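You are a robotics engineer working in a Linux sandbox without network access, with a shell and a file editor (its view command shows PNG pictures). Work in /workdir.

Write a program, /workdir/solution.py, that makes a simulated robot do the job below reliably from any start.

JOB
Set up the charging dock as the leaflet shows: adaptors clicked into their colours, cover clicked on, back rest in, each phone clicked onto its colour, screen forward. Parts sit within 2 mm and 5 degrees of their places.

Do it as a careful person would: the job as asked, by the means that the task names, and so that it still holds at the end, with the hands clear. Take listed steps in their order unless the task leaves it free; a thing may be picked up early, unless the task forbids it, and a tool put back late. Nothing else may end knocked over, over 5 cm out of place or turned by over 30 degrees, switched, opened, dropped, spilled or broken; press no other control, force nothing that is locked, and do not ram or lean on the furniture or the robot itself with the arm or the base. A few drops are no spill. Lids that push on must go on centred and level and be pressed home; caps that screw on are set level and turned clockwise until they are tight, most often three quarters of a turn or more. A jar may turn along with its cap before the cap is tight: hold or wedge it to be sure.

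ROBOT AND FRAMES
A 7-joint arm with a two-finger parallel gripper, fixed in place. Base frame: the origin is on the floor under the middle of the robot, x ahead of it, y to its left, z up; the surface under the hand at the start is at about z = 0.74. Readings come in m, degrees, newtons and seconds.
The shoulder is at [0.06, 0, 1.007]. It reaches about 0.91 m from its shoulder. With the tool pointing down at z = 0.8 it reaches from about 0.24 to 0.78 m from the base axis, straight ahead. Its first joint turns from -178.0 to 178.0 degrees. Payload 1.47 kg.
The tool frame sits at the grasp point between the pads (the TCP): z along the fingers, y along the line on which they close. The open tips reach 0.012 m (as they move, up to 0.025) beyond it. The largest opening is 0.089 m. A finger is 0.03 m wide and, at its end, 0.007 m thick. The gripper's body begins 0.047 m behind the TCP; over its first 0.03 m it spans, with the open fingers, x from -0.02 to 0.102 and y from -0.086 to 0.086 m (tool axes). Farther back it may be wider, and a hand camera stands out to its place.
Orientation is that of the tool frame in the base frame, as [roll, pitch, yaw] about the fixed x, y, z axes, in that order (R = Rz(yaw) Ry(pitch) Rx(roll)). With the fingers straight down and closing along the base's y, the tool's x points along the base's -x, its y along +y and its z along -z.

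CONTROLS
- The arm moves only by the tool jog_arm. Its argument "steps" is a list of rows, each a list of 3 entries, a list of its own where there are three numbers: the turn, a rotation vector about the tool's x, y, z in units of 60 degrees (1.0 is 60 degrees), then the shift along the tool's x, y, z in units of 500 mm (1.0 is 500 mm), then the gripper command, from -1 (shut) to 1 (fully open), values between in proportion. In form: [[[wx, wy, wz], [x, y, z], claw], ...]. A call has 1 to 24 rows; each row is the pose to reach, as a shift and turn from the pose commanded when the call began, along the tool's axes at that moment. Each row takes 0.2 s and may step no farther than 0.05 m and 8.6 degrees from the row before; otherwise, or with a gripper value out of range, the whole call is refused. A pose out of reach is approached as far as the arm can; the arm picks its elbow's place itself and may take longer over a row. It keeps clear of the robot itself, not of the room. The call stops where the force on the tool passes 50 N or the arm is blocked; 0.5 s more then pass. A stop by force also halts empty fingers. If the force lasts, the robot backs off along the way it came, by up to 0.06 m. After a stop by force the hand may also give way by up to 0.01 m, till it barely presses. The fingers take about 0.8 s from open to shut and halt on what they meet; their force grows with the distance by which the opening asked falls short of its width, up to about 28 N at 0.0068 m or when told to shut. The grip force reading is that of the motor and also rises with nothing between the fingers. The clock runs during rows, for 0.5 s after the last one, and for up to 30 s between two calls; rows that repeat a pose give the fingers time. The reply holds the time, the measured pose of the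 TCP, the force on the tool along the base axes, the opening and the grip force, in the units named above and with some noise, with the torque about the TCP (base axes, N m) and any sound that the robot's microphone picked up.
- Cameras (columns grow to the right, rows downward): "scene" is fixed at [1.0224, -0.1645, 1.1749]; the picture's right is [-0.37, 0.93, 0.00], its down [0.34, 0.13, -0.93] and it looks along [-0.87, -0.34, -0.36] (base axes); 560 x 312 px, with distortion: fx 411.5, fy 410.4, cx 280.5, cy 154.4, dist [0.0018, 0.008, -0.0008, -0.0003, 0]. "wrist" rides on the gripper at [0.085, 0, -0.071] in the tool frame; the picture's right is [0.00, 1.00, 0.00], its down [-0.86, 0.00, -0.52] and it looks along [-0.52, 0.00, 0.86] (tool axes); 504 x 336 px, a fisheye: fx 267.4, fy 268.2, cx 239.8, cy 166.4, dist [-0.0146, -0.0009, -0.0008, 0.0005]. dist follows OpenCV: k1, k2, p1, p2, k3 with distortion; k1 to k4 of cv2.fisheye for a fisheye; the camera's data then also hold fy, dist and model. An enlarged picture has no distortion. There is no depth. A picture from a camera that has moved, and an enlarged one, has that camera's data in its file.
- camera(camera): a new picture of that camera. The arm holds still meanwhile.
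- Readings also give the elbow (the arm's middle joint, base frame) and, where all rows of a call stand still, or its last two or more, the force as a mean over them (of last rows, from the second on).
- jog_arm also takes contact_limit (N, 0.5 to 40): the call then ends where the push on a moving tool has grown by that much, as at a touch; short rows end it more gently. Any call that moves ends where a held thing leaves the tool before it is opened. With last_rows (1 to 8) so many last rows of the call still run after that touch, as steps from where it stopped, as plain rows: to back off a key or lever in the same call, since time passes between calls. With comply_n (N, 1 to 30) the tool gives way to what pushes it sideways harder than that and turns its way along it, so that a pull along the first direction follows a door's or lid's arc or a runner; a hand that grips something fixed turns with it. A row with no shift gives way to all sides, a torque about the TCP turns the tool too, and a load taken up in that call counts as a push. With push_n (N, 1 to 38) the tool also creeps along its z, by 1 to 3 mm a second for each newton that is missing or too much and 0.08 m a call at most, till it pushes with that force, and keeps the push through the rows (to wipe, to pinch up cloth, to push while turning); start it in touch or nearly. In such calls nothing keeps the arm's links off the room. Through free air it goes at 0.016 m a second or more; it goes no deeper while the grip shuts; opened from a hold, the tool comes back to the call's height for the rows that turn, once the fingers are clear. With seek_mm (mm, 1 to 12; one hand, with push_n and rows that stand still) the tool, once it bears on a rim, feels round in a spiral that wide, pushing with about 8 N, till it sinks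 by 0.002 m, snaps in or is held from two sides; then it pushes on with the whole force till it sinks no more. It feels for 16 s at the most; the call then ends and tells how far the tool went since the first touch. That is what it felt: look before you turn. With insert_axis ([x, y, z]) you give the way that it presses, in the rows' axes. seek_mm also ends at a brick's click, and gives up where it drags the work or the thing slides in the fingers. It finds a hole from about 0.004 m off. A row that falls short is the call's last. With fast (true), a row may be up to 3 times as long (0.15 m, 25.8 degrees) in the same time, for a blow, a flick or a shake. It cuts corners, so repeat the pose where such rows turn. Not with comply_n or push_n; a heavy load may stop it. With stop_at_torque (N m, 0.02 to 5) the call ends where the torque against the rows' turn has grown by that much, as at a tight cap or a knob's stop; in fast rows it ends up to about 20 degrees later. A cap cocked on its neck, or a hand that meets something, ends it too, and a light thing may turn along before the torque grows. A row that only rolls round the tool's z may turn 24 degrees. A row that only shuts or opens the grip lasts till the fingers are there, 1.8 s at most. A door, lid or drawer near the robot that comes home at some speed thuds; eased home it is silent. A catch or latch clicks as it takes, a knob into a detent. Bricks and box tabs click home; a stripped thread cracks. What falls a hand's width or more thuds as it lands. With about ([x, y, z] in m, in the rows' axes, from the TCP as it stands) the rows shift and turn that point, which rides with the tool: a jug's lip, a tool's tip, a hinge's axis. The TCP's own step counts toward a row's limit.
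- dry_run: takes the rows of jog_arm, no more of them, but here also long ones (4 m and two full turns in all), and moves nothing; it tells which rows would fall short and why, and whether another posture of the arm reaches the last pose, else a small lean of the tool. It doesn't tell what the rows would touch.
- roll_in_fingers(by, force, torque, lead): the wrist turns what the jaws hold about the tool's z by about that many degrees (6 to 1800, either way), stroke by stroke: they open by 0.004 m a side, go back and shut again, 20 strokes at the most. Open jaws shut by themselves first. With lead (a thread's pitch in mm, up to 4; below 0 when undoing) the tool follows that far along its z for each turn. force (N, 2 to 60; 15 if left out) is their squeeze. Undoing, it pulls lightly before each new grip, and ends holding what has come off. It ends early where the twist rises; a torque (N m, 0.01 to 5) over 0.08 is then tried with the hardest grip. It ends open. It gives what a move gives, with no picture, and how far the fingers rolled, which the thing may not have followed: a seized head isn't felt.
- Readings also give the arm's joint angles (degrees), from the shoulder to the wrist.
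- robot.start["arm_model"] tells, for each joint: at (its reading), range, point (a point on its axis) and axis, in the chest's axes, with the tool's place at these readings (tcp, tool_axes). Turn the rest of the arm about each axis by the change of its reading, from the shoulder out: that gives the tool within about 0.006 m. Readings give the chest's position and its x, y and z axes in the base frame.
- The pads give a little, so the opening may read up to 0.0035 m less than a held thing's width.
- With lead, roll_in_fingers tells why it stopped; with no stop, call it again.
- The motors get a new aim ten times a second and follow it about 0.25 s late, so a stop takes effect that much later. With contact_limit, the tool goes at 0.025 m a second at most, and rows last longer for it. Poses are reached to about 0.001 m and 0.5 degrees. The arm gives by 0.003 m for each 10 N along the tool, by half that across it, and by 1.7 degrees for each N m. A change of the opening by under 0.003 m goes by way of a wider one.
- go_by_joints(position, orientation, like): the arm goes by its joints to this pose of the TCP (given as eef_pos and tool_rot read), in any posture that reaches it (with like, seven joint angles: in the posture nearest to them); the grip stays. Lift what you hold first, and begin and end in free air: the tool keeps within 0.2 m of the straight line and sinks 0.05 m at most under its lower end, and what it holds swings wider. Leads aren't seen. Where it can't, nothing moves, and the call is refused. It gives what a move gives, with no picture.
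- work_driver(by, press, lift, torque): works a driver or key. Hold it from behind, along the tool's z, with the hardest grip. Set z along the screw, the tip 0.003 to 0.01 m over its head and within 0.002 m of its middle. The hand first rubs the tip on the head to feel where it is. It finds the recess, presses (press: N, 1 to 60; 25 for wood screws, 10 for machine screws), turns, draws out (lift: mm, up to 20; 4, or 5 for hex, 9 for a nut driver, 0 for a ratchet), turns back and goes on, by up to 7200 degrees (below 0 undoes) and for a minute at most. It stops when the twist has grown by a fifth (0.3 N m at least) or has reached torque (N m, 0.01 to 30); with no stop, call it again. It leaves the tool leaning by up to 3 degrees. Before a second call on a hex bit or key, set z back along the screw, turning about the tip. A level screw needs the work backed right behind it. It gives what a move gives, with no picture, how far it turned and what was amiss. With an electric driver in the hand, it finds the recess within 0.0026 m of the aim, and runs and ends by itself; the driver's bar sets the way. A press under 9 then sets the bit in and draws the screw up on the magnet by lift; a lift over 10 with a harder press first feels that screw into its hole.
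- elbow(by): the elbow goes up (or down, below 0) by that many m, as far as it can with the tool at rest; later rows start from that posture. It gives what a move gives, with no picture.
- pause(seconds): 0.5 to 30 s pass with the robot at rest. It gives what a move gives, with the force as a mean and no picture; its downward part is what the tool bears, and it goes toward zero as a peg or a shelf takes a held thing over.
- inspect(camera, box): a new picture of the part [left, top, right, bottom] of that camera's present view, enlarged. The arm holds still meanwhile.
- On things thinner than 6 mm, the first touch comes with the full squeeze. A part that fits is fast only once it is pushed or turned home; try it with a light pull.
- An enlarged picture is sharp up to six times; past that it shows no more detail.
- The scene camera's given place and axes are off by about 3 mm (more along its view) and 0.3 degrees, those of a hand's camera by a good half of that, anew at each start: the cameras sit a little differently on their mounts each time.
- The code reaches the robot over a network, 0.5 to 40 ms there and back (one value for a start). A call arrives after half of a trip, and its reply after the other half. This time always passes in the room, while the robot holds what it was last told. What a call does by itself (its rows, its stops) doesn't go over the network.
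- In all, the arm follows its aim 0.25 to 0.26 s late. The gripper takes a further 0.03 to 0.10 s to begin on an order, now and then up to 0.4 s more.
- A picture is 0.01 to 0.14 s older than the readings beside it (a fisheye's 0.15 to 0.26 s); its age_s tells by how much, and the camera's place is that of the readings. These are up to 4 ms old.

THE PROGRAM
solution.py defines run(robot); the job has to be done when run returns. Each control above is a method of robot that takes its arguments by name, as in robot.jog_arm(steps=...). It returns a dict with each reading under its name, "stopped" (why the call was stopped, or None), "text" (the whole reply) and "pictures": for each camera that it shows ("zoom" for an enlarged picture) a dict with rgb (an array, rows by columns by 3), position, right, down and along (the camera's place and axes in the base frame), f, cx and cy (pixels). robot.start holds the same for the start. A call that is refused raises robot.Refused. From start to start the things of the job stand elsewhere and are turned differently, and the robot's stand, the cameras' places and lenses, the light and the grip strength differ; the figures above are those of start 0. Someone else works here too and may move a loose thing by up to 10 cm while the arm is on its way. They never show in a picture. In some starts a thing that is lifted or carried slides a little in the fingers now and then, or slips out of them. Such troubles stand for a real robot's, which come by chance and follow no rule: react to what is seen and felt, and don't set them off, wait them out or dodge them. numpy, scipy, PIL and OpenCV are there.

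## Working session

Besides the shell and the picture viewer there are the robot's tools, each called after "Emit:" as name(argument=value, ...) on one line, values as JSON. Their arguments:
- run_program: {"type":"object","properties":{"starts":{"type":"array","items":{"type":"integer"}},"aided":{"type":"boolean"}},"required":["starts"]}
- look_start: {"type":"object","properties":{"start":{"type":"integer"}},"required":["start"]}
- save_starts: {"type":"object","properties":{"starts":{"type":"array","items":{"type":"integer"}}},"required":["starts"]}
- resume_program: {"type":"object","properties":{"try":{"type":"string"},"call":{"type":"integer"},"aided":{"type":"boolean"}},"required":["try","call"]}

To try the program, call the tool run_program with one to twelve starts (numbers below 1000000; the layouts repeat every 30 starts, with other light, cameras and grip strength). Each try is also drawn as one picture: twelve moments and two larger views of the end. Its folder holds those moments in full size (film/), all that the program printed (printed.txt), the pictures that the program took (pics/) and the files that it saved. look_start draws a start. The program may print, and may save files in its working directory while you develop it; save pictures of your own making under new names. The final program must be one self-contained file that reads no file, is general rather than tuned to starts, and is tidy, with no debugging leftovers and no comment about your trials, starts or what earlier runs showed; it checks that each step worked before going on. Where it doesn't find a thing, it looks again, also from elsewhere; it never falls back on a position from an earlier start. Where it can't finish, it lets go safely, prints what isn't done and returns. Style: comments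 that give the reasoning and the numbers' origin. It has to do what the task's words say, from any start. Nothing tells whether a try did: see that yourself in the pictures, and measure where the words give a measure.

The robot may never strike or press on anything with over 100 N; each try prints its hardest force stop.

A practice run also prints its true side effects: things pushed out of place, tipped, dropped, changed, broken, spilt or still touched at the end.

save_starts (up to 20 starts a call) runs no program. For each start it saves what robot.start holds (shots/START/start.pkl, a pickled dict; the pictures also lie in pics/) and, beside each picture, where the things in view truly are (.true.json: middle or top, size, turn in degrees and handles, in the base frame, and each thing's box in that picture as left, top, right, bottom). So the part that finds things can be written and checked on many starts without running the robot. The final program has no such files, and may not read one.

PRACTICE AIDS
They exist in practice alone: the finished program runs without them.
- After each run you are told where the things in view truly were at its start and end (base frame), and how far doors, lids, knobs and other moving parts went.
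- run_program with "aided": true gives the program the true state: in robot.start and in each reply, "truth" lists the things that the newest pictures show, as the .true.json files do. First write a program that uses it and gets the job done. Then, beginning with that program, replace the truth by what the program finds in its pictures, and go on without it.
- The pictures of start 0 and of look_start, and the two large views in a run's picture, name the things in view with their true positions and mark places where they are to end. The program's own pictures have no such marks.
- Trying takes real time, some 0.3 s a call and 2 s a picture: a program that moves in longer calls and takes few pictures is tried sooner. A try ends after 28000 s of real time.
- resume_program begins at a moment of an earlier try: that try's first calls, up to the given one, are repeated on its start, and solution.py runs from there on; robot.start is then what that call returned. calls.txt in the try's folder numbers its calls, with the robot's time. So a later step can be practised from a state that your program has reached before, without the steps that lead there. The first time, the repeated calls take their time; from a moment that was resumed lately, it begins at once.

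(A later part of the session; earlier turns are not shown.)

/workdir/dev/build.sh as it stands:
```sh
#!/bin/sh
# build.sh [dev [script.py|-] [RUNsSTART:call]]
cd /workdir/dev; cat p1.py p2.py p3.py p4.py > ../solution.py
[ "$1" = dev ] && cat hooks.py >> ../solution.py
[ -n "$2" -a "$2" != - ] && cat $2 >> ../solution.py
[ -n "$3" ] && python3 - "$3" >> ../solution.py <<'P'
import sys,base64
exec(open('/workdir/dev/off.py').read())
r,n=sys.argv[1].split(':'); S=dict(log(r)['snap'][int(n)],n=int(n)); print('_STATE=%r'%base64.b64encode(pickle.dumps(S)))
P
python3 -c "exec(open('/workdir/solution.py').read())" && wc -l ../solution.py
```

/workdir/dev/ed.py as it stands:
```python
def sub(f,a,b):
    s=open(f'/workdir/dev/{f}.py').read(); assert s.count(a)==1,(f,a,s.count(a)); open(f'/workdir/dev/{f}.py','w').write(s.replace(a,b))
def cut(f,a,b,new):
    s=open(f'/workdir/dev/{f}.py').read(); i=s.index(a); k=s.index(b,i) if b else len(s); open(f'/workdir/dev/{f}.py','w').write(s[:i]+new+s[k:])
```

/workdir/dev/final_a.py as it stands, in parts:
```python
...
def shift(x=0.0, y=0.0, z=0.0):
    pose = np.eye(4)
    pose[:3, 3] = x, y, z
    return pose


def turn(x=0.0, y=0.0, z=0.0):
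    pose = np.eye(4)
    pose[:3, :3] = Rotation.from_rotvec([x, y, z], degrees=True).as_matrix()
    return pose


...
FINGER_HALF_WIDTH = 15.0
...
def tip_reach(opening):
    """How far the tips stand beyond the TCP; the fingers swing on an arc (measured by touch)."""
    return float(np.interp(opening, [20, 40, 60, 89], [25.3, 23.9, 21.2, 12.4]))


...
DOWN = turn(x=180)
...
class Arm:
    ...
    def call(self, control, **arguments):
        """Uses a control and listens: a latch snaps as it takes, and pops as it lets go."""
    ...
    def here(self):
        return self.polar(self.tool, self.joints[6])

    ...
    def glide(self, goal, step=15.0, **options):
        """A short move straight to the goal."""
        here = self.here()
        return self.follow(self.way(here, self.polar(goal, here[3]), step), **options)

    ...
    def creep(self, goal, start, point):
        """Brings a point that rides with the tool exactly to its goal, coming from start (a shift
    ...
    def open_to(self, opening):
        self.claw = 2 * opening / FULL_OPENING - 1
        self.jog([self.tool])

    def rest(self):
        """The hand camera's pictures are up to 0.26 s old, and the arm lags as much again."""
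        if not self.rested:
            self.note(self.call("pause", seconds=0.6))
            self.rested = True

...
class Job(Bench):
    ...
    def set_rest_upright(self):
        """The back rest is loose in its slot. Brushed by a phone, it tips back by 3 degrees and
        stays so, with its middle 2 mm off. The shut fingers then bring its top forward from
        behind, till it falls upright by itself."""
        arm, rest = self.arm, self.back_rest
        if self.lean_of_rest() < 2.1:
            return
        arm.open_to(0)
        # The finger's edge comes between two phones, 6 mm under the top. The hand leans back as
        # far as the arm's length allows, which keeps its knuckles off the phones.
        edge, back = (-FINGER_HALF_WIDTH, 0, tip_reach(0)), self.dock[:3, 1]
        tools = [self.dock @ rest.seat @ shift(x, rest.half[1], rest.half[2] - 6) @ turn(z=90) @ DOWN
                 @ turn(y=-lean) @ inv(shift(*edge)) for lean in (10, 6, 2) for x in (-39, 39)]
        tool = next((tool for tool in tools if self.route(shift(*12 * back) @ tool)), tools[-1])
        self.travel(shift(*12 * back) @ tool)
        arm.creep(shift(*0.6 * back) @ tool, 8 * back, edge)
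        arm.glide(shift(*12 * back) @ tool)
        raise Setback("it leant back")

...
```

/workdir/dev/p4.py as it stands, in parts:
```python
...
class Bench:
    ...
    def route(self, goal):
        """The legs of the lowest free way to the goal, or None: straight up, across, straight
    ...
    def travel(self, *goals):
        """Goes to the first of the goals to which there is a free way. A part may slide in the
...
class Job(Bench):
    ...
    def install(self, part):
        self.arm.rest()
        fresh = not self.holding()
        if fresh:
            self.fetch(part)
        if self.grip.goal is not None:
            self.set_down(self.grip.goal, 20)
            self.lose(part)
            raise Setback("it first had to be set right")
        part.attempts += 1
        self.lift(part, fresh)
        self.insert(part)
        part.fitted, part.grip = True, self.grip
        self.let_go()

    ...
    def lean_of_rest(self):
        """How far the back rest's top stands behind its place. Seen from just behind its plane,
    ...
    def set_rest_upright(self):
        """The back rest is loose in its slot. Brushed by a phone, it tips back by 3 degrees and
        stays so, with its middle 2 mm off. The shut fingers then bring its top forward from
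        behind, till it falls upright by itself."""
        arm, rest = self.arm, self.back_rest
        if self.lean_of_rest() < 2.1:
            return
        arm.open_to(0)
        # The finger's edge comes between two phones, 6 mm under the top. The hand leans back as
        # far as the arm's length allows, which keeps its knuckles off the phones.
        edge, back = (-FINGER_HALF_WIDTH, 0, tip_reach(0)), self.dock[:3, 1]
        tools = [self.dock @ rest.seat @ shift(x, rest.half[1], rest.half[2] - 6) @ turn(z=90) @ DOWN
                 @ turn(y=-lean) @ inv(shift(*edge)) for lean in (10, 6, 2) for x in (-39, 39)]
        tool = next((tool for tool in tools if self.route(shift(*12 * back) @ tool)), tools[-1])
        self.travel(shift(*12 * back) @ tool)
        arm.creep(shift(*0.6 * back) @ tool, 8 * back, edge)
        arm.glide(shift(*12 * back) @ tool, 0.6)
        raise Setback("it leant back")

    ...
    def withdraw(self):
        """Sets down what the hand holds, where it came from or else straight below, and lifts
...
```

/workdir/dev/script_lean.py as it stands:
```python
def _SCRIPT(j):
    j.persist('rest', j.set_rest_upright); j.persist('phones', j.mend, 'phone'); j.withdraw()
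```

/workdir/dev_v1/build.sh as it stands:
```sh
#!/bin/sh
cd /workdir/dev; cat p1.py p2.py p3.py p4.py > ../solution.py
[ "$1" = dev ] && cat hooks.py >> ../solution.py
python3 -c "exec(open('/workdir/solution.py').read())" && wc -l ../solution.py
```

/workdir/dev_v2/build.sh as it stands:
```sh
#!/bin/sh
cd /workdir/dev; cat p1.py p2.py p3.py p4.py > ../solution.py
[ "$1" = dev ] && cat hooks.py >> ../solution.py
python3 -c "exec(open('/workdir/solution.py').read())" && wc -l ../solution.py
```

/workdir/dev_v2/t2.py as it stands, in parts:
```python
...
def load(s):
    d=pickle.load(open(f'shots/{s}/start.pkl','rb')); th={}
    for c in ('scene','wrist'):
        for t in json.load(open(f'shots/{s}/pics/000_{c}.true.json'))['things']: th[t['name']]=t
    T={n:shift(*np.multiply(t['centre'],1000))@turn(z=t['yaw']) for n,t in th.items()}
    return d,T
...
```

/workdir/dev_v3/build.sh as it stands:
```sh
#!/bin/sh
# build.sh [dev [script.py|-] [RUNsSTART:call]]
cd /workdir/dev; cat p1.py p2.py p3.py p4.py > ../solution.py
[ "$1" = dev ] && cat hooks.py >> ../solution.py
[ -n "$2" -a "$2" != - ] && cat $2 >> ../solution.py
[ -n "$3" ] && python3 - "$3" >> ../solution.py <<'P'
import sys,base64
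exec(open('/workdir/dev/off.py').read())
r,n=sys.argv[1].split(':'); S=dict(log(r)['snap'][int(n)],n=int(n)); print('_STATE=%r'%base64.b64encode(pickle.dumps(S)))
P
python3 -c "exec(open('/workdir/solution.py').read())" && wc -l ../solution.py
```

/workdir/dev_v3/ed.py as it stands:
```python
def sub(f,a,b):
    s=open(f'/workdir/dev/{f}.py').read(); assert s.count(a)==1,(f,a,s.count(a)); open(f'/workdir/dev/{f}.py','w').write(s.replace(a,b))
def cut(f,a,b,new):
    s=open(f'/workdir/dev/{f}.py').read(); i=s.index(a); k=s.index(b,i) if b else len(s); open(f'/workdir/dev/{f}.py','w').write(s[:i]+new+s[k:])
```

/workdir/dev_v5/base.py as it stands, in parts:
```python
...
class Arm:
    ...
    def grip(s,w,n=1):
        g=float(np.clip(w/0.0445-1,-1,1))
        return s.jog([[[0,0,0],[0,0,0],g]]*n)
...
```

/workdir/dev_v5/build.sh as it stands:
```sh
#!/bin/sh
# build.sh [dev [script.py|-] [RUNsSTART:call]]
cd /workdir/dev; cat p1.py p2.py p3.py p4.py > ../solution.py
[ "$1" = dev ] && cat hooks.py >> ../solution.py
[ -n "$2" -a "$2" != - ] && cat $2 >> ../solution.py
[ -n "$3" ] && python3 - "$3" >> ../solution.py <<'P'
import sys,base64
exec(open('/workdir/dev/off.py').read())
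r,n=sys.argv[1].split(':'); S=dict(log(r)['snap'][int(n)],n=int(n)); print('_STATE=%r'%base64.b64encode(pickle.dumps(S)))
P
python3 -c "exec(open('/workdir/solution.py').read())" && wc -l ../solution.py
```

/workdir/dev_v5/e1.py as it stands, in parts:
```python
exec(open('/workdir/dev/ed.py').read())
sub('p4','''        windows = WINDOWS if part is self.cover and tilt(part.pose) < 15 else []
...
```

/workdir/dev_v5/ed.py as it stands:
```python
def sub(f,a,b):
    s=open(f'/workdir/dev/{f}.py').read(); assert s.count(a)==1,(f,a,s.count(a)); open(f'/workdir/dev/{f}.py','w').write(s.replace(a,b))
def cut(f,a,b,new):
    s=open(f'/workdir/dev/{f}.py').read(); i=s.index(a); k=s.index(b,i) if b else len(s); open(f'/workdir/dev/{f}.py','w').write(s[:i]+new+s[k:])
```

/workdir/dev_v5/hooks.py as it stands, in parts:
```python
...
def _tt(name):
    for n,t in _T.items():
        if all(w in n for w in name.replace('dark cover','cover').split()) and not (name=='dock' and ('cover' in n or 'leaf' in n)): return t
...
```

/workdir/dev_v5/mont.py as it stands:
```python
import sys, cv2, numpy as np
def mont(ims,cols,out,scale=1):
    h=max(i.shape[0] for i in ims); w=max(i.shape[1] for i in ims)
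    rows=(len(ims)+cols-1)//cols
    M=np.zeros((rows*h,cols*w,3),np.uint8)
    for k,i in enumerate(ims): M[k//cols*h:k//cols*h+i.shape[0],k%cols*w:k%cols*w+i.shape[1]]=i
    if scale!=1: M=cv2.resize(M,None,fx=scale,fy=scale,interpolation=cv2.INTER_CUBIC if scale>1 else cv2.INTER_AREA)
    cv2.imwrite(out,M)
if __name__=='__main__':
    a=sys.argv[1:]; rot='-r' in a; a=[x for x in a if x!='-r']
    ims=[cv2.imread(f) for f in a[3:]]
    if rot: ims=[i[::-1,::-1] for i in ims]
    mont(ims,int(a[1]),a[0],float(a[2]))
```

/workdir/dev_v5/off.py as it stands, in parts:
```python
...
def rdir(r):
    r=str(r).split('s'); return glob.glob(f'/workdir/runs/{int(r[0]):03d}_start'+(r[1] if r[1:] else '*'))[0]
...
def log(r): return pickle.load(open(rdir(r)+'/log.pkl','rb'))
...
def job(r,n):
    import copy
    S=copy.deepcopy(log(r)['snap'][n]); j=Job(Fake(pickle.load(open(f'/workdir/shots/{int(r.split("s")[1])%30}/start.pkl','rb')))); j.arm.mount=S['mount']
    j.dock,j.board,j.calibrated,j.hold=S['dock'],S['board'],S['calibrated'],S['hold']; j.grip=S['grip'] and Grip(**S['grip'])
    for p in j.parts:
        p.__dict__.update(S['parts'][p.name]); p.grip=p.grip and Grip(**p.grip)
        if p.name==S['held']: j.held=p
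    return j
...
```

```bash
cd /workdir; cat runs/068_start58/log.txt | cut -c1-110
```

```text
  [368] edge [25.7, 4.0, 125.0] F [-0.3, 1.1, 0.6] w 26.8 rest [0.1, 1.8, -0.7] 2
  [370] edge [25.5, 4.0, 124.9] F [-0.3, -0.1, -0.2] w 89.0 rest [0.1, 1.8, -0.7] 2
  [372] measure_dock dock share 1.00 d [0.3, 0.2, -0.0, 0.0, 0.0, 0.0] TRUE-ERR [0.1, 0.2, 0.7, 0.0, 0.0, -0.0
[373] lean 3.2 TRUE-ERR [0.1, -1.6, 0.7, 0.0, 0.0, -0.0] tilt 2
lean 3.2
  [375] edge [25.2, 3.8, 124.9] F [-0.0, 0.0, 0.0] w 0.0 rest [-0.1, 1.6, -0.7] 2
  [377] edge [38.8, 10.9, 116.0] F [1.0, 0.4, -0.1] w 0.0 rest [-0.1, 1.6, -0.7] 2
  [379] edge [39.6, 13.9, 110.9] F [0.9, 0.5, 0.1] w 0.0 rest [-0.1, 1.6, -0.7] 2
  [381] edge [39.2, 14.0, 29.3] F [-0.3, 0.1, -0.4] w 0.0 rest [-0.1, 1.6, -0.7] 2
  [383] edge [38.8, 10.5, 31.1] F [0.0, -0.4, 0.6] w 0.0 rest [-0.1, 1.6, -0.7] 2
  [385] edge [38.4, 10.5, 29.7] F [1.2, -0.3, 0.4] w 0.0 rest [-0.1, 1.6, -0.7] 2
  [387] edge [38.5, 10.8, 30.7] F [-0.0, 0.8, 0.4] w 0.0 rest [-0.1, 1.6, -0.7] 2
  [389] edge [40.1, 11.3, 29.7] F [0.2, -0.1, 0.2] w 0.0 rest [-0.1, 1.6, -0.7] 2
  [391] edge [39.0, 8.2, 30.0] F [-0.9, -0.6, -0.9] w 0.0 rest [-0.1, 1.6, -0.7] 2
  [393] edge [38.8, 6.8, 31.3] F [0.1, 0.3, 0.5] w 0.0 rest [-0.1, 1.6, -0.7] 2
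  [395] edge [38.4, 4.4, 30.4] F [-0.5, 0.1, -0.9] w 0.0 rest [-0.1, 1.6, -0.7] 2
  [397] edge [39.5, 2.3, 30.0] F [-0.1, 0.6, 0.6] w 0.0 rest [-0.1, -0.4, -0.7] 0
  [399] edge [38.3, 2.2, 29.8] F [0.1, -0.7, 0.1] w 0.0 rest [-0.1, -0.4, -0.7] 0
  [401] edge [39.5, 2.6, 30.1] F [-0.5, -0.9, -0.4] w 0.0 rest [-0.1, -0.4, -0.7] 0
    [401] creep True [0.5, -0.0, -0.2] [-0.3, 0.1, -0.0]
  [404] edge [38.5, 14.2, 31.2] F [0.5, 0.1, 0.3] w 0.0 rest [-0.1, 1.6, -0.7] 4
rest, attempt 1: it leant back
  [406] edge [38.1, 14.9, 111.4] F [-0.4, 1.1, 0.5] w 0.0 rest [-0.1, 1.6, -0.7] 4
  [408] edge [38.9, 9.7, 116.9] F [-0.4, -0.5, -0.3] w 0.0 rest [-0.1, 1.6, -0.7] 4
  [410] edge [24.2, 4.2, 125.3] F [0.7, 0.0, 0.3] w 0.0 rest [-0.1, 1.6, -0.7] 4
  [412] edge [25.2, 4.5, 125.1] F [0.1, 0.3, 0.1] w 88.8 rest [-0.1, 1.6, -0.7] 4
  [414] measure_dock dock share 1.00 d [-0.2, -0.3, -0.0, 0.0, 0.0, -0.0] TRUE-ERR [-0.1, -0.1, 0.7, 0.0, 0.0,
[415] lean 4.4 TRUE-ERR [-0.1, -1.9, 0.7, 0.0, 0.0, -0.1] tilt 4
lean 4.4
  [417] edge [25.4, 4.8, 125.2] F [0.2, -0.1, 0.2] w 0.0 rest [0.1, 1.9, -0.7] 4
  [419] edge [39.2, 11.2, 116.3] F [1.0, -0.6, 1.3] w 0.0 rest [0.1, 1.9, -0.7] 4
  [421] edge [39.1, 13.4, 108.6] F [0.5, 0.4, -1.8] w 0.0 rest [0.1, 1.9, -0.7] 4
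  [423] edge [38.2, 15.7, 32.5] F [-0.2, 0.2, -0.4] w 0.0 rest [0.1, 1.9, -0.7] 4
  [425] edge [39.6, 9.4, 29.2] F [-0.8, 0.1, -0.8] w 0.0 rest [0.1, 1.9, -0.7] 4
  [427] edge [38.3, 9.3, 30.7] F [-0.0, 0.6, -0.2] w 0.0 rest [0.1, 1.9, -0.7] 4
  [429] edge [39.6, 7.0, 30.4] F [0.3, -0.2, -0.9] w 0.0 rest [0.1, 1.9, -0.7] 4
  [431] edge [39.4, 4.7, 30.5] F [-0.1, -0.0, -0.3] w 0.0 rest [0.1, 0.9, -0.7] 2
  [433] edge [39.3, 2.4, 29.9] F [0.4, -0.7, -1.0] w 0.0 rest [0.1, -0.1, -0.7] 0
    [433] creep True [0.3, -0.3, -0.4] [0.1, 0.2, 0.0]
  [436] edge [39.9, 13.9, 31.0] F [-0.9, -0.4, 0.2] w 0.0 rest [0.1, 1.9, -0.7] 4
rest, attempt 2: it leant back
  [438] edge [39.7, 14.8, 110.6] F [0.4, -0.3, 0.9] w 0.0 rest [0.1, 1.9, -0.7] 4
  [440] edge [38.5, 8.8, 117.1] F [0.6, 0.6, -0.2] w 0.0 rest [0.1, 1.9, -0.7] 4
  [442] edge [25.4, 4.4, 125.5] F [-0.4, 0.3, -0.6] w 0.0 rest [0.1, 1.9, -0.7] 4
  [444] edge [25.5, 4.6, 125.4] F [0.0, 0.1, 0.0] w 89.0 rest [0.1, 1.9, -0.7] 4
  [446] measure_dock dock share 1.00 d [-0.2, 0.1, -0.0, 0.0, 0.0, -0.0] TRUE-ERR [-0.3, 0.0, 0.7, 0.0, 0.0, -
[447] lean 4.8 TRUE-ERR [-0.3, -1.8, 0.7, 0.0, 0.0, -0.1] tilt 4
lean 4.8
  [449] edge [25.6, 4.5, 125.4] F [-0.0, -0.1, -0.0] w 0.0 rest [0.3, 1.8, -0.7] 4
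  [451] edge [39.3, 10.8, 116.3] F [0.8, 0.4, 0.0] w 0.0 rest [0.3, 1.8, -0.7] 4
  [453] edge [39.0, 13.8, 110.1] F [0.7, 0.0, 0.1] w 0.0 rest [0.3, 1.8, -0.7] 4
  [455] edge [39.3, 13.2, 29.6] F [-0.7, 0.5, -0.2] w 0.0 rest [0.3, 1.8, -0.7] 4
  [457] edge [38.8, 10.8, 30.8] F [0.6, 0.0, -0.1] w 0.0 rest [0.3, 1.8, -0.7] 4
  [459] edge [39.0, 11.2, 30.6] F [-0.0, 1.2, -0.5] w 0.0 rest [0.3, 1.8, -0.7] 4
  [461] edge [38.9, 7.5, 29.6] F [-0.5, 0.3, -0.2] w 0.0 rest [0.3, 1.8, -0.7] 4
  [463] edge [39.3, 6.8, 29.8] F [-0.5, 0.5, -0.5] w 0.0 rest [0.3, 1.8, -0.7] 4
  [465] edge [39.0, 4.2, 31.1] F [1.0, -0.6, 0.6] w 0.0 rest [0.3, 0.8, -0.7] 2
  [467] edge [38.6, 2.7, 30.6] F [-0.1, -0.5, 0.0] w 0.0 rest [0.3, -0.2, -0.7] 0
    [467] creep True [-0.4, 0.1, 0.3] [0.0, -0.3, 0.0]
  [470] edge [38.9, 14.3, 29.9] F [0.1, 0.7, 0.3] w 0.0 rest [0.3, -0.2, -0.7] 0
rest, attempt 3: it leant back
  [472] edge [39.4, 14.0, 109.3] F [0.7, -0.3, -0.7] w 0.0 rest [0.3, -0.2, -0.7] 0
  [474] edge [38.0, 10.2, 117.7] F [0.4, 0.4, -0.2] w 0.0 rest [0.3, -0.2, -0.7] 0
  [476] edge [25.1, 3.6, 124.9] F [0.2, -0.5, 0.7] w 0.0 rest [0.3, -0.2, -0.7] 0
  [478] edge [25.3, 3.6, 124.8] F [-0.0, 0.0, -0.2] w 88.8 rest [0.3, -0.2, -0.7] 0
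  [480] measure_dock dock share 1.00 d [0.4, -0.1, -0.0, 0.0, -0.0, 0.1] TRUE-ERR [0.1, -0.1, 0.7, 0.0, -0.0, 
[481] lean 0.5 TRUE-ERR [0.1, 0.1, 0.7, 0.0, 0.0, -0.0] tilt 0
lean 0.5
  [483] edge [24.9, 3.7, 124.7] F [0.0, 0.2, -0.3] w 88.8 rest [-0.1, -0.1, -0.7] 0
calls 483 real 130
```

```bash
cd /workdir; python3 - <<'E'
exec(open('dev/ed.py').read())
sub('p4','''        arm.rest()
        arm.glide(shift(*12 * back) @ tool)
''','''        arm.glide(shift(*12 * back) @ tool, 0.6)
''')
E
sh dev/build.sh dev script_lean.py 061s58:365
```

```text
1721 ../solution.py
```

Emit:
resume_program(try="061_start58", call=365, aided=true)

```text
start 58: the program ran to its end; ended at 501 s after 25 calls; force stops 0; side effects: none; picture: runs/069_start58/film.png
truly, at the start (base frame, m): white back rest middle [0.3, -0.646, 0.784], turned -180.0 degrees; red adaptor middle [0.515, -0.598, 0.766], turned -180.0 degrees; green adaptor middle [0.515, -0.478, 0.766], turned 180.0 degrees; blue adaptor middle [0.515, -0.538, 0.766], turned -180.0 degrees; dark dock cover middle [0.178, -0.388, 0.753], turned -16.0 degrees; red cased phone middle [0.031, -0.616, 0.812], turned -180.0 degrees; green cased phone middle [0.105, -0.46, 0.812], turned -180.0 degrees; blue cased phone middle [0.068, -0.538, 0.812], turned -180.0 degrees; white charging dock middle [0.3, -0.548, 0.76], turned -180.0 degrees; grey work board middle [0.3, -0.538, 0.755], turned -180.0 degrees
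truly, at the end (base frame, m): white back rest middle [0.3, -0.556, 0.81], turned -180.0 degrees; dark dock cover middle [0.3, -0.546, 0.779], turned -180.0 degrees; red cased phone middle [0.378, -0.548, 0.847], turned 180.0 degrees; green cased phone middle [0.3, -0.548, 0.847], turned 180.0 degrees; blue cased phone middle [0.222, -0.548, 0.847], turned 180.0 degrees; white charging dock middle [0.3, -0.548, 0.76], turned -180.0 degrees; grey work board middle [0.3, -0.538, 0.755], turned -180.0 degrees; dock leaflet middle [0.328, -0.811, 0.873], turned -179.0 degrees
lean 3.3
rest, attempt 1: it leant back
lean 0.5
calls 390 real 33
```

```bash
cd /workdir; cat > dev/script_lean3.py <<'E'
def _SCRIPT(j):
    arm,rest=j.arm,j.back_rest; j.lean_of_rest(); arm.open_to(0)
    edge, back = (-FINGER_HALF_WIDTH, 0, tip_reach(0)), j.dock[:3, 1]
    tools = [j.dock @ rest.seat @ shift(x, rest.half[1], rest.half[2] - 6) @ turn(z=90) @ DOWN @ turn(y=-lean) @ inv(shift(*edge)) for lean in (10, 6, 2) for x in (-39, 39)]
    tool = next(t for t in tools if j.route(shift(*12 * back) @ t)); j.travel(shift(*12 * back) @ tool)
    R={}
    for k in range(36):
        depth,step=[(0.6,15),(0.6,0.6),(1.3,0.6)][k%3]
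        arm.creep(shift(*depth * back) @ tool, 8 * back, edge)
        arm.glide(shift(*12 * back) @ tool, step); arm.rest()
        arm.call('camera',camera='scene'); R.setdefault((depth,step),[]).append(_tt('back rest')['tilt'])
    for k,v in R.items(): print(k,v)
    print('latched',arm.latched); j.withdraw()
E
sh dev/build.sh dev script_lean3.py 061s58:365
```

```text
1732 ../solution.py
```

Emit:
resume_program(try="061_start58", call=365, aided=true)

```text
start 58: the program ran to its end; ended at 816 s after 353 calls; force stops 0; side effects: none; picture: runs/070_start58/film.png
truly, at the start (base frame, m): white back rest middle [0.3, -0.646, 0.784], turned -180.0 degrees; red adaptor middle [0.515, -0.598, 0.766], turned -180.0 degrees; green adaptor middle [0.515, -0.478, 0.766], turned 180.0 degrees; blue adaptor middle [0.515, -0.538, 0.766], turned -180.0 degrees; dark dock cover middle [0.178, -0.388, 0.753], turned -16.0 degrees; red cased phone middle [0.031, -0.616, 0.812], turned -180.0 degrees; green cased phone middle [0.105, -0.46, 0.812], turned -180.0 degrees; blue cased phone middle [0.068, -0.538, 0.812], turned -180.0 degrees; white charging dock middle [0.3, -0.548, 0.76], turned -180.0 degrees; grey work board middle [0.3, -0.538, 0.755], turned -180.0 degrees
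truly, at the end (base frame, m): white back rest middle [0.3, -0.556, 0.81], turned -180.0 degrees; dark dock cover middle [0.3, -0.546, 0.779], turned -180.0 degrees; red cased phone middle [0.378, -0.548, 0.847], turned 180.0 degrees; green cased phone middle [0.3, -0.548, 0.847], turned 180.0 degrees; blue cased phone middle [0.222, -0.548, 0.847], turned 180.0 degrees; white charging dock middle [0.3, -0.548, 0.76], turned -180.0 degrees; grey work board middle [0.3, -0.538, 0.755], turned -180.0 degrees; dock leaflet middle [0.328, -0.811, 0.873], turned -179.0 degrees
lean 3.3
(0.6, 15) [3, 0, 0, 0, 0, 0, 0, 0, 2, 0, 2, 3]
(0.6, 0.6) [0, 0, 0, 0, 0, 0, 0, 0, 0, 0, 0, 0]
(1.3, 0.6) [0, 0, 0, 0, 0, 0, 0, 0, 0, 0, 0, 0]
latched 7
calls 718 real 338
```

```bash
cd /workdir; python3 - <<'E'
exec(open('dev/ed.py').read())
sub('p4','''        stays so, with its middle 2 mm off. The shut fingers then bring its top forward from
        behind, till it falls upright by itself."""''','''        stays so, with its middle 2 mm off. The shut fingers then bring its top forward from
        behind, and leave at 3 mm a second, so that it does not rock back."""''')
sub('p4','arm.creep(shift(*0.6 * back) @ tool, 8 * back, edge)','arm.creep(shift(*0.9 * back) @ tool, 8 * back, edge)')
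E
sh dev/build.sh; cp solution.py dev/final_b.py; diff dev/final_a.py dev/final_b.py
```

```text
1560 ../solution.py
919a920,921
>         # An edge that a part all but hides blurs with that part's outline.
>         blockers = [(at, half + 1.5) for at, half in self.bodies()]
921c923
<                           [4, 4, height, 0.05, 0.05, 2], reaches, self.bodies())
---
>                           [4, 4, height, 0.05, 0.05, 2], reaches, blockers)
1493c1495
<         behind, till it falls upright by itself."""
---
>         behind, and leave at 3 mm a second, so that it does not rock back."""
1505,1506c1507,1508
<         arm.creep(shift(*0.6 * back) @ tool, 8 * back, edge)
<         arm.glide(shift(*12 * back) @ tool)
---
>         arm.creep(shift(*0.9 * back) @ tool, 8 * back, edge)
>         arm.glide(shift(*12 * back) @ tool, 0.6)
```

Emit:
run_program(starts=[210,211,212,213,214,215,216,217,218,219,220,231])

```text
start 210: the program ran to its end; ended at 477 s after 391 calls; force stops 0; side effects: none; picture: runs/071_start210/film.png
truly, at the start (base frame, m): white back rest middle [0.35, -0.646, 0.784], turned 180.0 degrees; red adaptor middle [0.565, -0.598, 0.766], turned -180.0 degrees; green adaptor middle [0.565, -0.478, 0.766], turned 180.0 degrees; blue adaptor middle [0.565, -0.538, 0.766], turned -180.0 degrees; dark dock cover middle [0.419, -0.426, 0.755], turned 173.0 degrees; red cased phone middle [0.081, -0.616, 0.812], turned -180.0 degrees; green cased phone middle [0.155, -0.46, 0.812], turned -180.0 degrees; blue cased phone middle [0.118, -0.538, 0.812], turned -180.0 degrees
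truly, at the end (base frame, m): white back rest middle [0.35, -0.556, 0.81], turned -180.0 degrees; dark dock cover middle [0.35, -0.546, 0.779], turned 180.0 degrees; red cased phone middle [0.428, -0.548, 0.847], turned -180.0 degrees; green cased phone middle [0.35, -0.548, 0.847], turned 180.0 degrees; blue cased phone middle [0.272, -0.548, 0.847], turned 180.0 degrees; white charging dock middle [0.35, -0.548, 0.76], turned -180.0 degrees; grey work board middle [0.35, -0.538, 0.755], turned 180.0 degrees; dock leaflet middle [0.289, -0.79, 0.873], turned -179.0 degrees

start 211: the program ran to its end; ended at 452 s after 361 calls; force stops 0; side effects: none; picture: runs/071_start211/film.png
truly, at the start (base frame, m): white back rest middle [0.3, -0.646, 0.784], turned -180.0 degrees; red adaptor middle [0.515, -0.598, 0.766], turned -180.0 degrees; green adaptor middle [0.515, -0.478, 0.766], turned 180.0 degrees; blue adaptor middle [0.515, -0.538, 0.766], turned -180.0 degrees; dark dock cover middle [0.34, -0.372, 0.752], turned -165.0 degrees; red cased phone middle [0.031, -0.616, 0.812], turned -180.0 degrees; green cased phone middle [0.105, -0.46, 0.812], turned -180.0 degrees; blue cased phone middle [0.068, -0.538, 0.812], turned -180.0 degrees; white charging dock middle [0.3, -0.548, 0.76], turned -180.0 degrees; grey work board middle [0.3, -0.538, 0.755], turned -180.0 degrees
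truly, at the end (base frame, m): white back rest middle [0.3, -0.557, 0.81], turned -180.0 degrees; dark dock cover middle [0.3, -0.546, 0.779], turned -180.0 degrees; red cased phone middle [0.378, -0.548, 0.847], turned -180.0 degrees; green cased phone middle [0.3, -0.548, 0.847], turned 180.0 degrees; blue cased phone middle [0.222, -0.548, 0.847], turned -180.0 degrees; white charging dock middle [0.3, -0.548, 0.76], turned 180.0 degrees; grey work board middle [0.3, -0.538, 0.755], turned 180.0 degrees; dock leaflet middle [0.31, -0.807, 0.873], turned 178.0 degrees

start 212: the program ran to its end; ended at 449 s after 358 calls; force stops 0; side effects: none; picture: runs/071_start212/film.png
truly, at the start (base frame, m): white back rest middle [0.2, -0.646, 0.784], turned 180.0 degrees; red adaptor middle [0.415, -0.598, 0.766], turned 180.0 degrees; green adaptor middle [0.415, -0.478, 0.766], turned 180.0 degrees; blue adaptor middle [0.415, -0.538, 0.766], turned 180.0 degrees; dark dock cover middle [0.188, -0.376, 0.752], turned -11.0 degrees; red cased phone middle [-0.069, -0.616, 0.812], turned 180.0 degrees; green cased phone middle [0.005, -0.46, 0.812], turned 180.0 degrees; blue cased phone middle [-0.032, -0.538, 0.812], turned 180.0 degrees; white charging dock middle [0.2, -0.548, 0.76], turned 180.0 degrees; grey work board middle [0.2, -0.538, 0.755], turned 180.0 degrees
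truly, at the end (base frame, m): white back rest middle [0.2, -0.557, 0.81], turned -180.0 degrees; dark dock cover middle [0.2, -0.546, 0.779], turned -180.0 degrees; red cased phone middle [0.278, -0.548, 0.847], turned -180.0 degrees; green cased phone middle [0.2, -0.548, 0.847], turned -180.0 degrees; blue cased phone middle [0.122, -0.548, 0.847], turned -180.0 degrees; white charging dock middle [0.2, -0.548, 0.76], turned -180.0 degrees; grey work board middle [0.2, -0.538, 0.755], turned -180.0 degrees; dock leaflet middle [0.124, -0.801, 0.873], turned -176.0 degrees
blue phone, attempt 1: there is no free way

start 213: the program ran to its end; ended at 490 s after 384 calls; force stops 0; side effects: none; picture: runs/071_start213/film.png
truly, at the start (base frame, m): white back rest middle [0.696, 0.15, 0.784], turned -90.0 degrees; red adaptor middle [0.648, 0.365, 0.766], turned -90.0 degrees; green adaptor middle [0.528, 0.365, 0.766], turned -90.0 degrees; blue adaptor middle [0.588, 0.365, 0.766], turned -90.0 degrees; dark dock cover middle [0.415, 0.087, 0.753], turned 149.0 degrees; red cased phone middle [0.666, -0.119, 0.812], turned -90.0 degrees; green cased phone middle [0.51, -0.045, 0.812], turned -90.0 degrees; blue cased phone middle [0.588, -0.082, 0.812], turned -90.0 degrees
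truly, at the end (base frame, m): white back rest middle [0.606, 0.15, 0.81], turned -90.0 degrees; dark dock cover middle [0.596, 0.15, 0.779], turned -90.0 degrees; red cased phone middle [0.598, 0.228, 0.847], turned -90.0 degrees; green cased phone middle [0.598, 0.15, 0.847], turned -90.0 degrees; blue cased phone middle [0.598, 0.072, 0.847], turned -91.0 degrees; white charging dock middle [0.598, 0.15, 0.76], turned -90.0 degrees; grey work board middle [0.588, 0.15, 0.755], turned -90.0 degrees; dock leaflet middle [0.851, 0.084, 0.873], turned -90.0 degrees
white back rest, attempt 1: it leant back

start 214: the program ran to its end; ended at 472 s after 388 calls; force stops 0; side effects: none; picture: runs/071_start214/film.png
truly, at the start (base frame, m): white back rest middle [0.696, 0.25, 0.784], turned -90.0 degrees; red adaptor middle [0.648, 0.465, 0.766], turned -90.0 degrees; green adaptor middle [0.528, 0.465, 0.766], turned -90.0 degrees; blue adaptor middle [0.588, 0.465, 0.766], turned -90.0 degrees; dark dock cover middle [0.403, 0.283, 0.752], turned 136.0 degrees; red cased phone middle [0.666, -0.019, 0.812], turned -90.0 degrees; green cased phone middle [0.51, 0.055, 0.812], turned -90.0 degrees; blue cased phone middle [0.588, 0.018, 0.812], turned -90.0 degrees; white charging dock middle [0.598, 0.25, 0.76], turned -90.0 degrees; grey work board middle [0.588, 0.25, 0.755], turned -90.0 degrees
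truly, at the end (base frame, m): white back rest middle [0.607, 0.25, 0.81], turned -90.0 degrees; dark dock cover middle [0.596, 0.25, 0.779], turned -90.0 degrees; red cased phone middle [0.598, 0.328, 0.847], turned -90.0 degrees; green cased phone middle [0.598, 0.25, 0.847], turned -90.0 degrees; blue cased phone middle [0.598, 0.172, 0.847], turned -90.0 degrees; white charging dock middle [0.598, 0.25, 0.76], turned -90.0 degrees; grey work board middle [0.588, 0.25, 0.755], turned -90.0 degrees; dock leaflet middle [0.859, 0.263, 0.873], turned -93.0 degrees

start 215: the program ran to its end; ended at 476 s after 393 calls; force stops 0; side effects: none; picture: runs/071_start215/film.png
truly, at the start (base frame, m): white back rest middle [0.696, 0.05, 0.784], turned -90.0 degrees; red adaptor middle [0.648, 0.265, 0.766], turned -90.0 degrees; green adaptor middle [0.528, 0.265, 0.766], turned -90.0 degrees; blue adaptor middle [0.588, 0.265, 0.766], turned -90.0 degrees; dark dock cover middle [0.588, 0.348, 0.755], turned -167.0 degrees; red cased phone middle [0.666, -0.219, 0.812], turned -90.0 degrees; green cased phone middle [0.51, -0.145, 0.812], turned -90.0 degrees; blue cased phone middle [0.588, -0.182, 0.812], turned -90.0 degrees; white charging dock middle [0.598, 0.05, 0.76], turned -90.0 degrees; grey work board middle [0.588, 0.05, 0.755], turned -90.0 degrees
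truly, at the end (base frame, m): white back rest middle [0.607, 0.05, 0.81], turned -90.0 degrees; dark dock cover middle [0.596, 0.05, 0.779], turned -90.0 degrees; red cased phone middle [0.598, 0.128, 0.847], turned -90.0 degrees; green cased phone middle [0.598, 0.05, 0.847], turned -90.0 degrees; blue cased phone middle [0.598, -0.028, 0.847], turned -90.0 degrees; white charging dock middle [0.598, 0.05, 0.76], turned -90.0 degrees; grey work board middle [0.588, 0.05, 0.755], turned -90.0 degrees; dock leaflet middle [0.853, 0.096, 0.873], turned -93.0 degrees

start 216: the program ran to its end; ended at 464 s after 366 calls; force stops 0; side effects: none; picture: runs/071_start216/film.png
truly, at the start (base frame, m): white back rest middle [0.746, 0.15, 0.784], turned -90.0 degrees; red adaptor middle [0.698, 0.365, 0.766], turned -90.0 degrees; green adaptor middle [0.578, 0.365, 0.766], turned -90.0 degrees; blue adaptor middle [0.638, 0.365, 0.766], turned -90.0 degrees; dark dock cover middle [0.462, 0.109, 0.752], turned -124.0 degrees; red cased phone middle [0.716, -0.119, 0.812], turned -90.0 degrees; green cased phone middle [0.56, -0.045, 0.812], turned -90.0 degrees; blue cased phone middle [0.638, -0.082, 0.812], turned -90.0 degrees; white charging dock middle [0.648, 0.15, 0.76], turned -90.0 degrees; grey work board middle [0.638, 0.15, 0.755], turned -90.0 degrees
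truly, at the end (base frame, m): white back rest middle [0.657, 0.15, 0.81], turned -90.0 degrees; dark dock cover middle [0.646, 0.15, 0.779], turned -90.0 degrees; red cased phone middle [0.648, 0.228, 0.847], turned -90.0 degrees; green cased phone middle [0.648, 0.15, 0.847], turned -90.0 degrees; blue cased phone middle [0.648, 0.072, 0.847], turned -90.0 degrees; white charging dock middle [0.648, 0.15, 0.76], turned -90.0 degrees; grey work board middle [0.638, 0.15, 0.755], turned -90.0 degrees; dock leaflet middle [0.917, 0.115, 0.873], turned -88.0 degrees

start 217: the program ran to its end; ended at 774 s after 606 calls; force stops 0; side effects: none; picture: runs/071_start217/film.png
truly, at the start (base frame, m): white back rest middle [0.25, -0.646, 0.784], turned 180.0 degrees; red adaptor middle [0.465, -0.598, 0.766], turned 180.0 degrees; green adaptor middle [0.465, -0.478, 0.766], turned 180.0 degrees; blue adaptor middle [0.465, -0.538, 0.766], turned 180.0 degrees; dark dock cover middle [0.176, -0.346, 0.752], turned 109.0 degrees; red cased phone middle [-0.019, -0.616, 0.812], turned 180.0 degrees; green cased phone middle [0.055, -0.46, 0.812], turned 180.0 degrees; blue cased phone middle [0.018, -0.538, 0.812], turned 180.0 degrees; white charging dock middle [0.25, -0.548, 0.76], turned 180.0 degrees; grey work board middle [0.25, -0.538, 0.755], turned 180.0 degrees
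truly, at the end (base frame, m): white back rest middle [0.251, -0.556, 0.81], turned 180.0 degrees; dark dock cover middle [0.25, -0.546, 0.779], turned 180.0 degrees; red cased phone middle [0.328, -0.548, 0.847], turned 180.0 degrees; green cased phone middle [0.25, -0.548, 0.847], turned -180.0 degrees; blue cased phone middle [0.172, -0.548, 0.847], turned -180.0 degrees; white charging dock middle [0.25, -0.548, 0.76], turned 180.0 degrees; grey work board middle [0.25, -0.538, 0.755], turned -180.0 degrees; dock leaflet middle [0.266, -0.801, 0.873], turned -177.0 degrees
dark cover, attempt 1: it is not where it was
red phone, attempt 1: there is no free way
red phone, attempt 2: the arm was stopped on its way
red phone, attempt 3: it first had to be set right
red phone, attempt 4: the arm was stopped on its way
red phone, attempt 5: it first had to be set right

start 218: the program ran to its end; ended at 475 s after 373 calls; force stops 0; side effects: none; picture: runs/071_start218/film.png
truly, at the start (base frame, m): white back rest middle [0.2, -0.646, 0.784], turned 180.0 degrees; red adaptor middle [0.415, -0.598, 0.766], turned -180.0 degrees; green adaptor middle [0.415, -0.478, 0.766], turned 180.0 degrees; blue adaptor middle [0.415, -0.538, 0.766], turned -180.0 degrees; dark dock cover middle [0.002, -0.407, 0.755], turned -3.0 degrees; red cased phone middle [-0.069, -0.616, 0.812], turned -180.0 degrees; green cased phone middle [0.005, -0.46, 0.812], turned -180.0 degrees; blue cased phone middle [-0.032, -0.538, 0.812], turned -180.0 degrees; white charging dock middle [0.2, -0.548, 0.76], turned 180.0 degrees; grey work board middle [0.2, -0.538, 0.755], turned 180.0 degrees; dock leaflet middle [0.167, -0.803, 0.873], turned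 -178.0 degrees
truly, at the end (base frame, m): white back rest middle [0.201, -0.556, 0.81], turned 180.0 degrees; dark dock cover middle [0.2, -0.546, 0.779], turned 180.0 degrees; red cased phone middle [0.278, -0.548, 0.847], turned -180.0 degrees; green cased phone middle [0.2, -0.548, 0.847], turned -180.0 degrees; blue cased phone middle [0.122, -0.548, 0.847], turned -180.0 degrees; white charging dock middle [0.2, -0.548, 0.76], turned -180.0 degrees; grey work board middle [0.2, -0.538, 0.755], turned -180.0 degrees; dock leaflet middle [0.167, -0.803, 0.873], turned -178.0 degrees

start 219: the program ran to its end; ended at 448 s after 359 calls; force stops 0; side effects: none; picture: runs/071_start219/film.png
truly, at the start (base frame, m): white back rest middle [0.696, 0.25, 0.784], turned -90.0 degrees; red adaptor middle [0.648, 0.465, 0.766], turned -90.0 degrees; green adaptor middle [0.528, 0.465, 0.766], turned -90.0 degrees; blue adaptor middle [0.588, 0.465, 0.766], turned -90.0 degrees; dark dock cover middle [0.414, 0.253, 0.753], turned -172.0 degrees; red cased phone middle [0.666, -0.019, 0.812], turned -90.0 degrees; green cased phone middle [0.51, 0.055, 0.812], turned -90.0 degrees; blue cased phone middle [0.588, 0.018, 0.812], turned -90.0 degrees; white charging dock middle [0.598, 0.25, 0.76], turned -90.0 degrees; grey work board middle [0.588, 0.25, 0.755], turned -90.0 degrees; dock leaflet middle [0.856, 0.314, 0.873], turned -94.0 degrees
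truly, at the end (base frame, m): white back rest middle [0.607, 0.25, 0.81], turned -90.0 degrees; dark dock cover middle [0.596, 0.25, 0.779], turned -90.0 degrees; red cased phone middle [0.598, 0.328, 0.847], turned -90.0 degrees; green cased phone middle [0.598, 0.25, 0.847], turned -90.0 degrees; blue cased phone middle [0.598, 0.172, 0.847], turned -90.0 degrees; white charging dock middle [0.598, 0.25, 0.76], turned -90.0 degrees; grey work board middle [0.588, 0.25, 0.755], turned -90.0 degrees; dock leaflet middle [0.856, 0.314, 0.873], turned -94.0 degrees

start 220: the program ran to its end; ended at 447 s after 362 calls; force stops 0; side effects: none; picture: runs/071_start220/film.png
truly, at the start (base frame, m): white back rest middle [0.3, -0.646, 0.784], turned -180.0 degrees; red adaptor middle [0.515, -0.598, 0.766], turned -180.0 degrees; green adaptor middle [0.515, -0.478, 0.766], turned 180.0 degrees; blue adaptor middle [0.515, -0.538, 0.766], turned -180.0 degrees; dark dock cover middle [0.257, -0.397, 0.754], turned -143.0 degrees; red cased phone middle [0.031, -0.616, 0.812], turned -180.0 degrees; green cased phone middle [0.105, -0.46, 0.812], turned -180.0 degrees; blue cased phone middle [0.068, -0.538, 0.812], turned -180.0 degrees; white charging dock middle [0.3, -0.548, 0.76], turned -180.0 degrees; grey work board middle [0.3, -0.538, 0.755], turned -180.0 degrees
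truly, at the end (base frame, m): white back rest middle [0.3, -0.557, 0.81], turned 180.0 degrees; dark dock cover middle [0.3, -0.546, 0.779], turned 180.0 degrees; red cased phone middle [0.378, -0.548, 0.847], turned 180.0 degrees; green cased phone middle [0.3, -0.548, 0.847], turned 180.0 degrees; blue cased phone middle [0.222, -0.548, 0.847], turned 180.0 degrees; white charging dock middle [0.3, -0.548, 0.76], turned 180.0 degrees; grey work board middle [0.3, -0.538, 0.755], turned 180.0 degrees; dock leaflet middle [0.299, -0.803, 0.873], turned -179.0 degrees

start 231: the program ran to its end; ended at 457 s after 378 calls; force stops 0; side effects: none; picture: runs/071_start231/film.png
truly, at the start (base frame, m): white back rest middle [0.696, 0.25, 0.784], turned -90.0 degrees; red adaptor middle [0.648, 0.465, 0.766], turned -90.0 degrees; green adaptor middle [0.528, 0.465, 0.766], turned -90.0 degrees; blue adaptor middle [0.588, 0.465, 0.766], turned -90.0 degrees; dark dock cover middle [0.403, 0.256, 0.752], turned -131.0 degrees; red cased phone middle [0.666, -0.019, 0.812], turned -90.0 degrees; green cased phone middle [0.51, 0.055, 0.812], turned -90.0 degrees; blue cased phone middle [0.588, 0.018, 0.812], turned -90.0 degrees; white charging dock middle [0.598, 0.25, 0.76], turned -90.0 degrees; grey work board middle [0.588, 0.25, 0.755], turned -90.0 degrees
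truly, at the end (base frame, m): white back rest middle [0.606, 0.251, 0.81], turned -90.0 degrees; dark dock cover middle [0.596, 0.25, 0.779], turned -90.0 degrees; red cased phone middle [0.598, 0.328, 0.847], turned -90.0 degrees; green cased phone middle [0.598, 0.25, 0.847], turned -90.0 degrees; blue cased phone middle [0.598, 0.172, 0.847], turned -90.0 degrees; white charging dock middle [0.598, 0.25, 0.76], turned -90.0 degrees; grey work board middle [0.588, 0.25, 0.755], turned -90.0 degrees; dock leaflet middle [0.861, 0.302, 0.873], turned -88.0 degrees
```

```bash
cd /workdir; for s in 212 217; do ls runs/071_start$s/pics | grep png | tr '\n' ' ' | sed 's/_zoom.png/z/g;s/_wrist.png/w/g'; echo; done
```

```text
000_scene.png 000w 001_scene.png 008w 009z 012z 017z 022z 027w 028z 029z 030z 031z 032z 033z 034z 040w 041z 042z 049w 056z 069z 075z 076z 100z 111z 119z 120z 145z 160z 168z 169z 196z 208z 215z 216z 239z 251z 254z 255z 275z 287z 290z 297z 298z 318z 329z 338z 339z 359z 369z 377z 378z 398z 399z 
000_scene.png 000w 001_scene.png 007w 008z 011z 017z 022z 027w 028z 029z 030z 031z 032z 033z 038w 039z 040z 041z 048w 054z 066z 071z 072z 096z 107z 116z 117z 143z 156z 164z 165z 189z 193w 194z 198w 199z 203w 204z 211w 212z 218w 219z 225z 238z 246z 247z 268z 283z 296z 297z 319z 329z 336z 337z 359z 369z 377z 378z 399z 412z 416z 422w 423z 428w 429z 434w 435z 442w 443z 449w 450z 478w 479z 484w 485z 490w 491z 498w 499z 504w 505z 525w 526z 532w 533z 538w 539z 546w 547z 552w 553z 587w 588z 593w 594z 599w 600z 606w 607z 612w 613z 619z 629z 635z 636z 656z 657z 
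```

View /workdir/runs/071_start217/film.png

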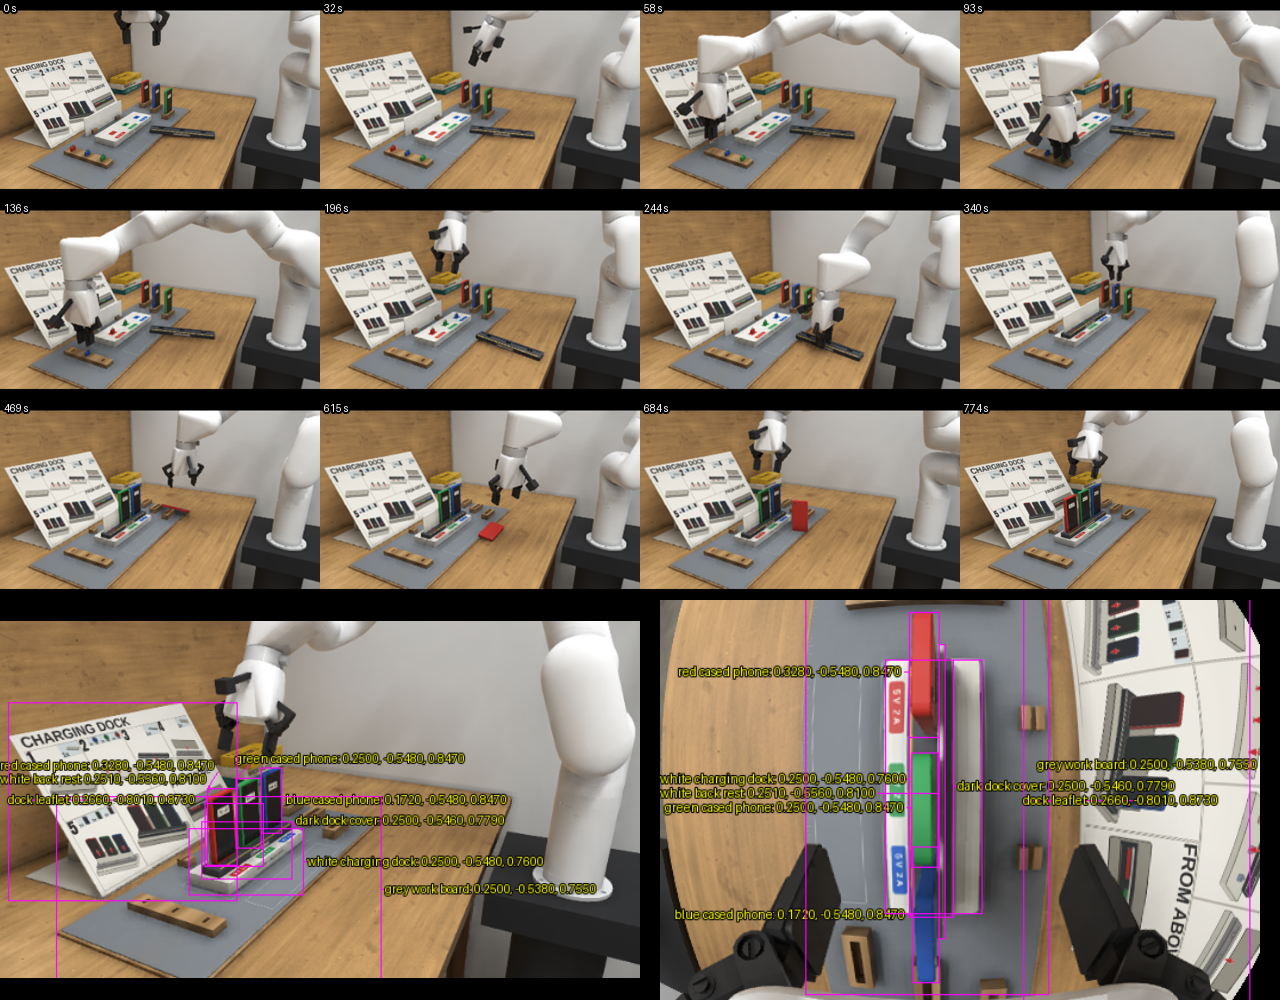

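```bash
cd /workdir; python3 - <<'E'
from PIL import Image, ImageDraw
import json
fs=['/workdir/runs/071_start217/pics/%s.png'%n for n in ('369_zoom','412_zoom','416_zoom')]+['/workdir/runs/071_start212/pics/%s.png'%n for n in ('287_zoom','290_zoom')]
W=Image.new('RGB',(5*380,380))
for k,f in enumerate(fs):
    im=Image.open(f).convert('RGB'); im.thumbnail((380,380)); ImageDraw.Draw(im).text((4,4),f[-22:],fill=(255,0,255)); W.paste(im,(k*380,0)); j=json.load(open(f[:-3]+'json')); print(j['position'],j['f'])
W.save('/workdir/dev/b.png')
E
cat > dev/t16.py <<'E'
exec(open('/workdir/dev/off.py').read())
import re
for r in ('061s66','061s49','061s52','061s58'):
    t=open(rdir(r)+'/log.txt').read()
    for name in ('blue phone','green phone','red phone'):
        n=int(re.search(r'\[(\d+)\] hold '+name,t)[1]); out=[]
        for slide in range(0,34,3):
            j=job(r,n); j.sag=12; v=[l for l in log(r)['looks'] if l['n']==n][0]['view']; j.arm.tool=v['tool']; j.arm.opening=10.6; j.arm.joints[6]=0; j.arm.joints[6]=j.arm.here()[3]
            j.hold=inv(j.grip.tool)@shift(z=-slide); p=j.held
            out.append(int(j.route(j.dock@shift(*p.stage)@p.seat@inv(j.hold)) is not None))
        print(r,name,out)
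E
python3 dev/t16.py
```

```text
[0.1409, -0.4606, 0.9722] 376.6
[0.0672, -0.6178, 0.9721] 380.1
[0.0675, -0.6178, 1.007] 542.1
[0.0525, -0.5383, 0.9713] 382.2
[0.0527, -0.5381, 1.0018] 506.8
061s66 blue phone [1, 1, 1, 1, 1, 1, 1, 1, 1, 1, 1, 1]
061s66 green phone [1, 1, 1, 1, 1, 1, 1, 1, 1, 1, 1, 1]
061s66 red phone [1, 1, 1, 1, 1, 1, 1, 1, 1, 1, 1, 1]
061s49 blue phone [1, 1, 1, 1, 1, 1, 1, 1, 1, 1, 1, 1]
061s49 green phone [1, 1, 1, 1, 1, 1, 1, 1, 1, 1, 1, 1]
061s49 red phone [1, 1, 1, 1, 1, 1, 1, 1, 1, 1, 1, 1]
061s52 blue phone [1, 1, 1, 1, 1, 1, 1, 1, 1, 1, 1, 1]
061s52 green phone [1, 1, 1, 1, 1, 1, 1, 1, 1, 1, 1, 1]
061s52 red phone [1, 1, 1, 1, 1, 1, 1, 1, 1, 1, 1, 1]
061s58 blue phone [1, 1, 1, 1, 1, 1, 1, 1, 1, 1, 1, 1]
061s58 green phone [1, 1, 1, 1, 1, 1, 1, 1, 1, 1, 1, 1]
061s58 red phone [1, 1, 1, 1, 1, 1, 1, 1, 1, 1, 1, 1]
```

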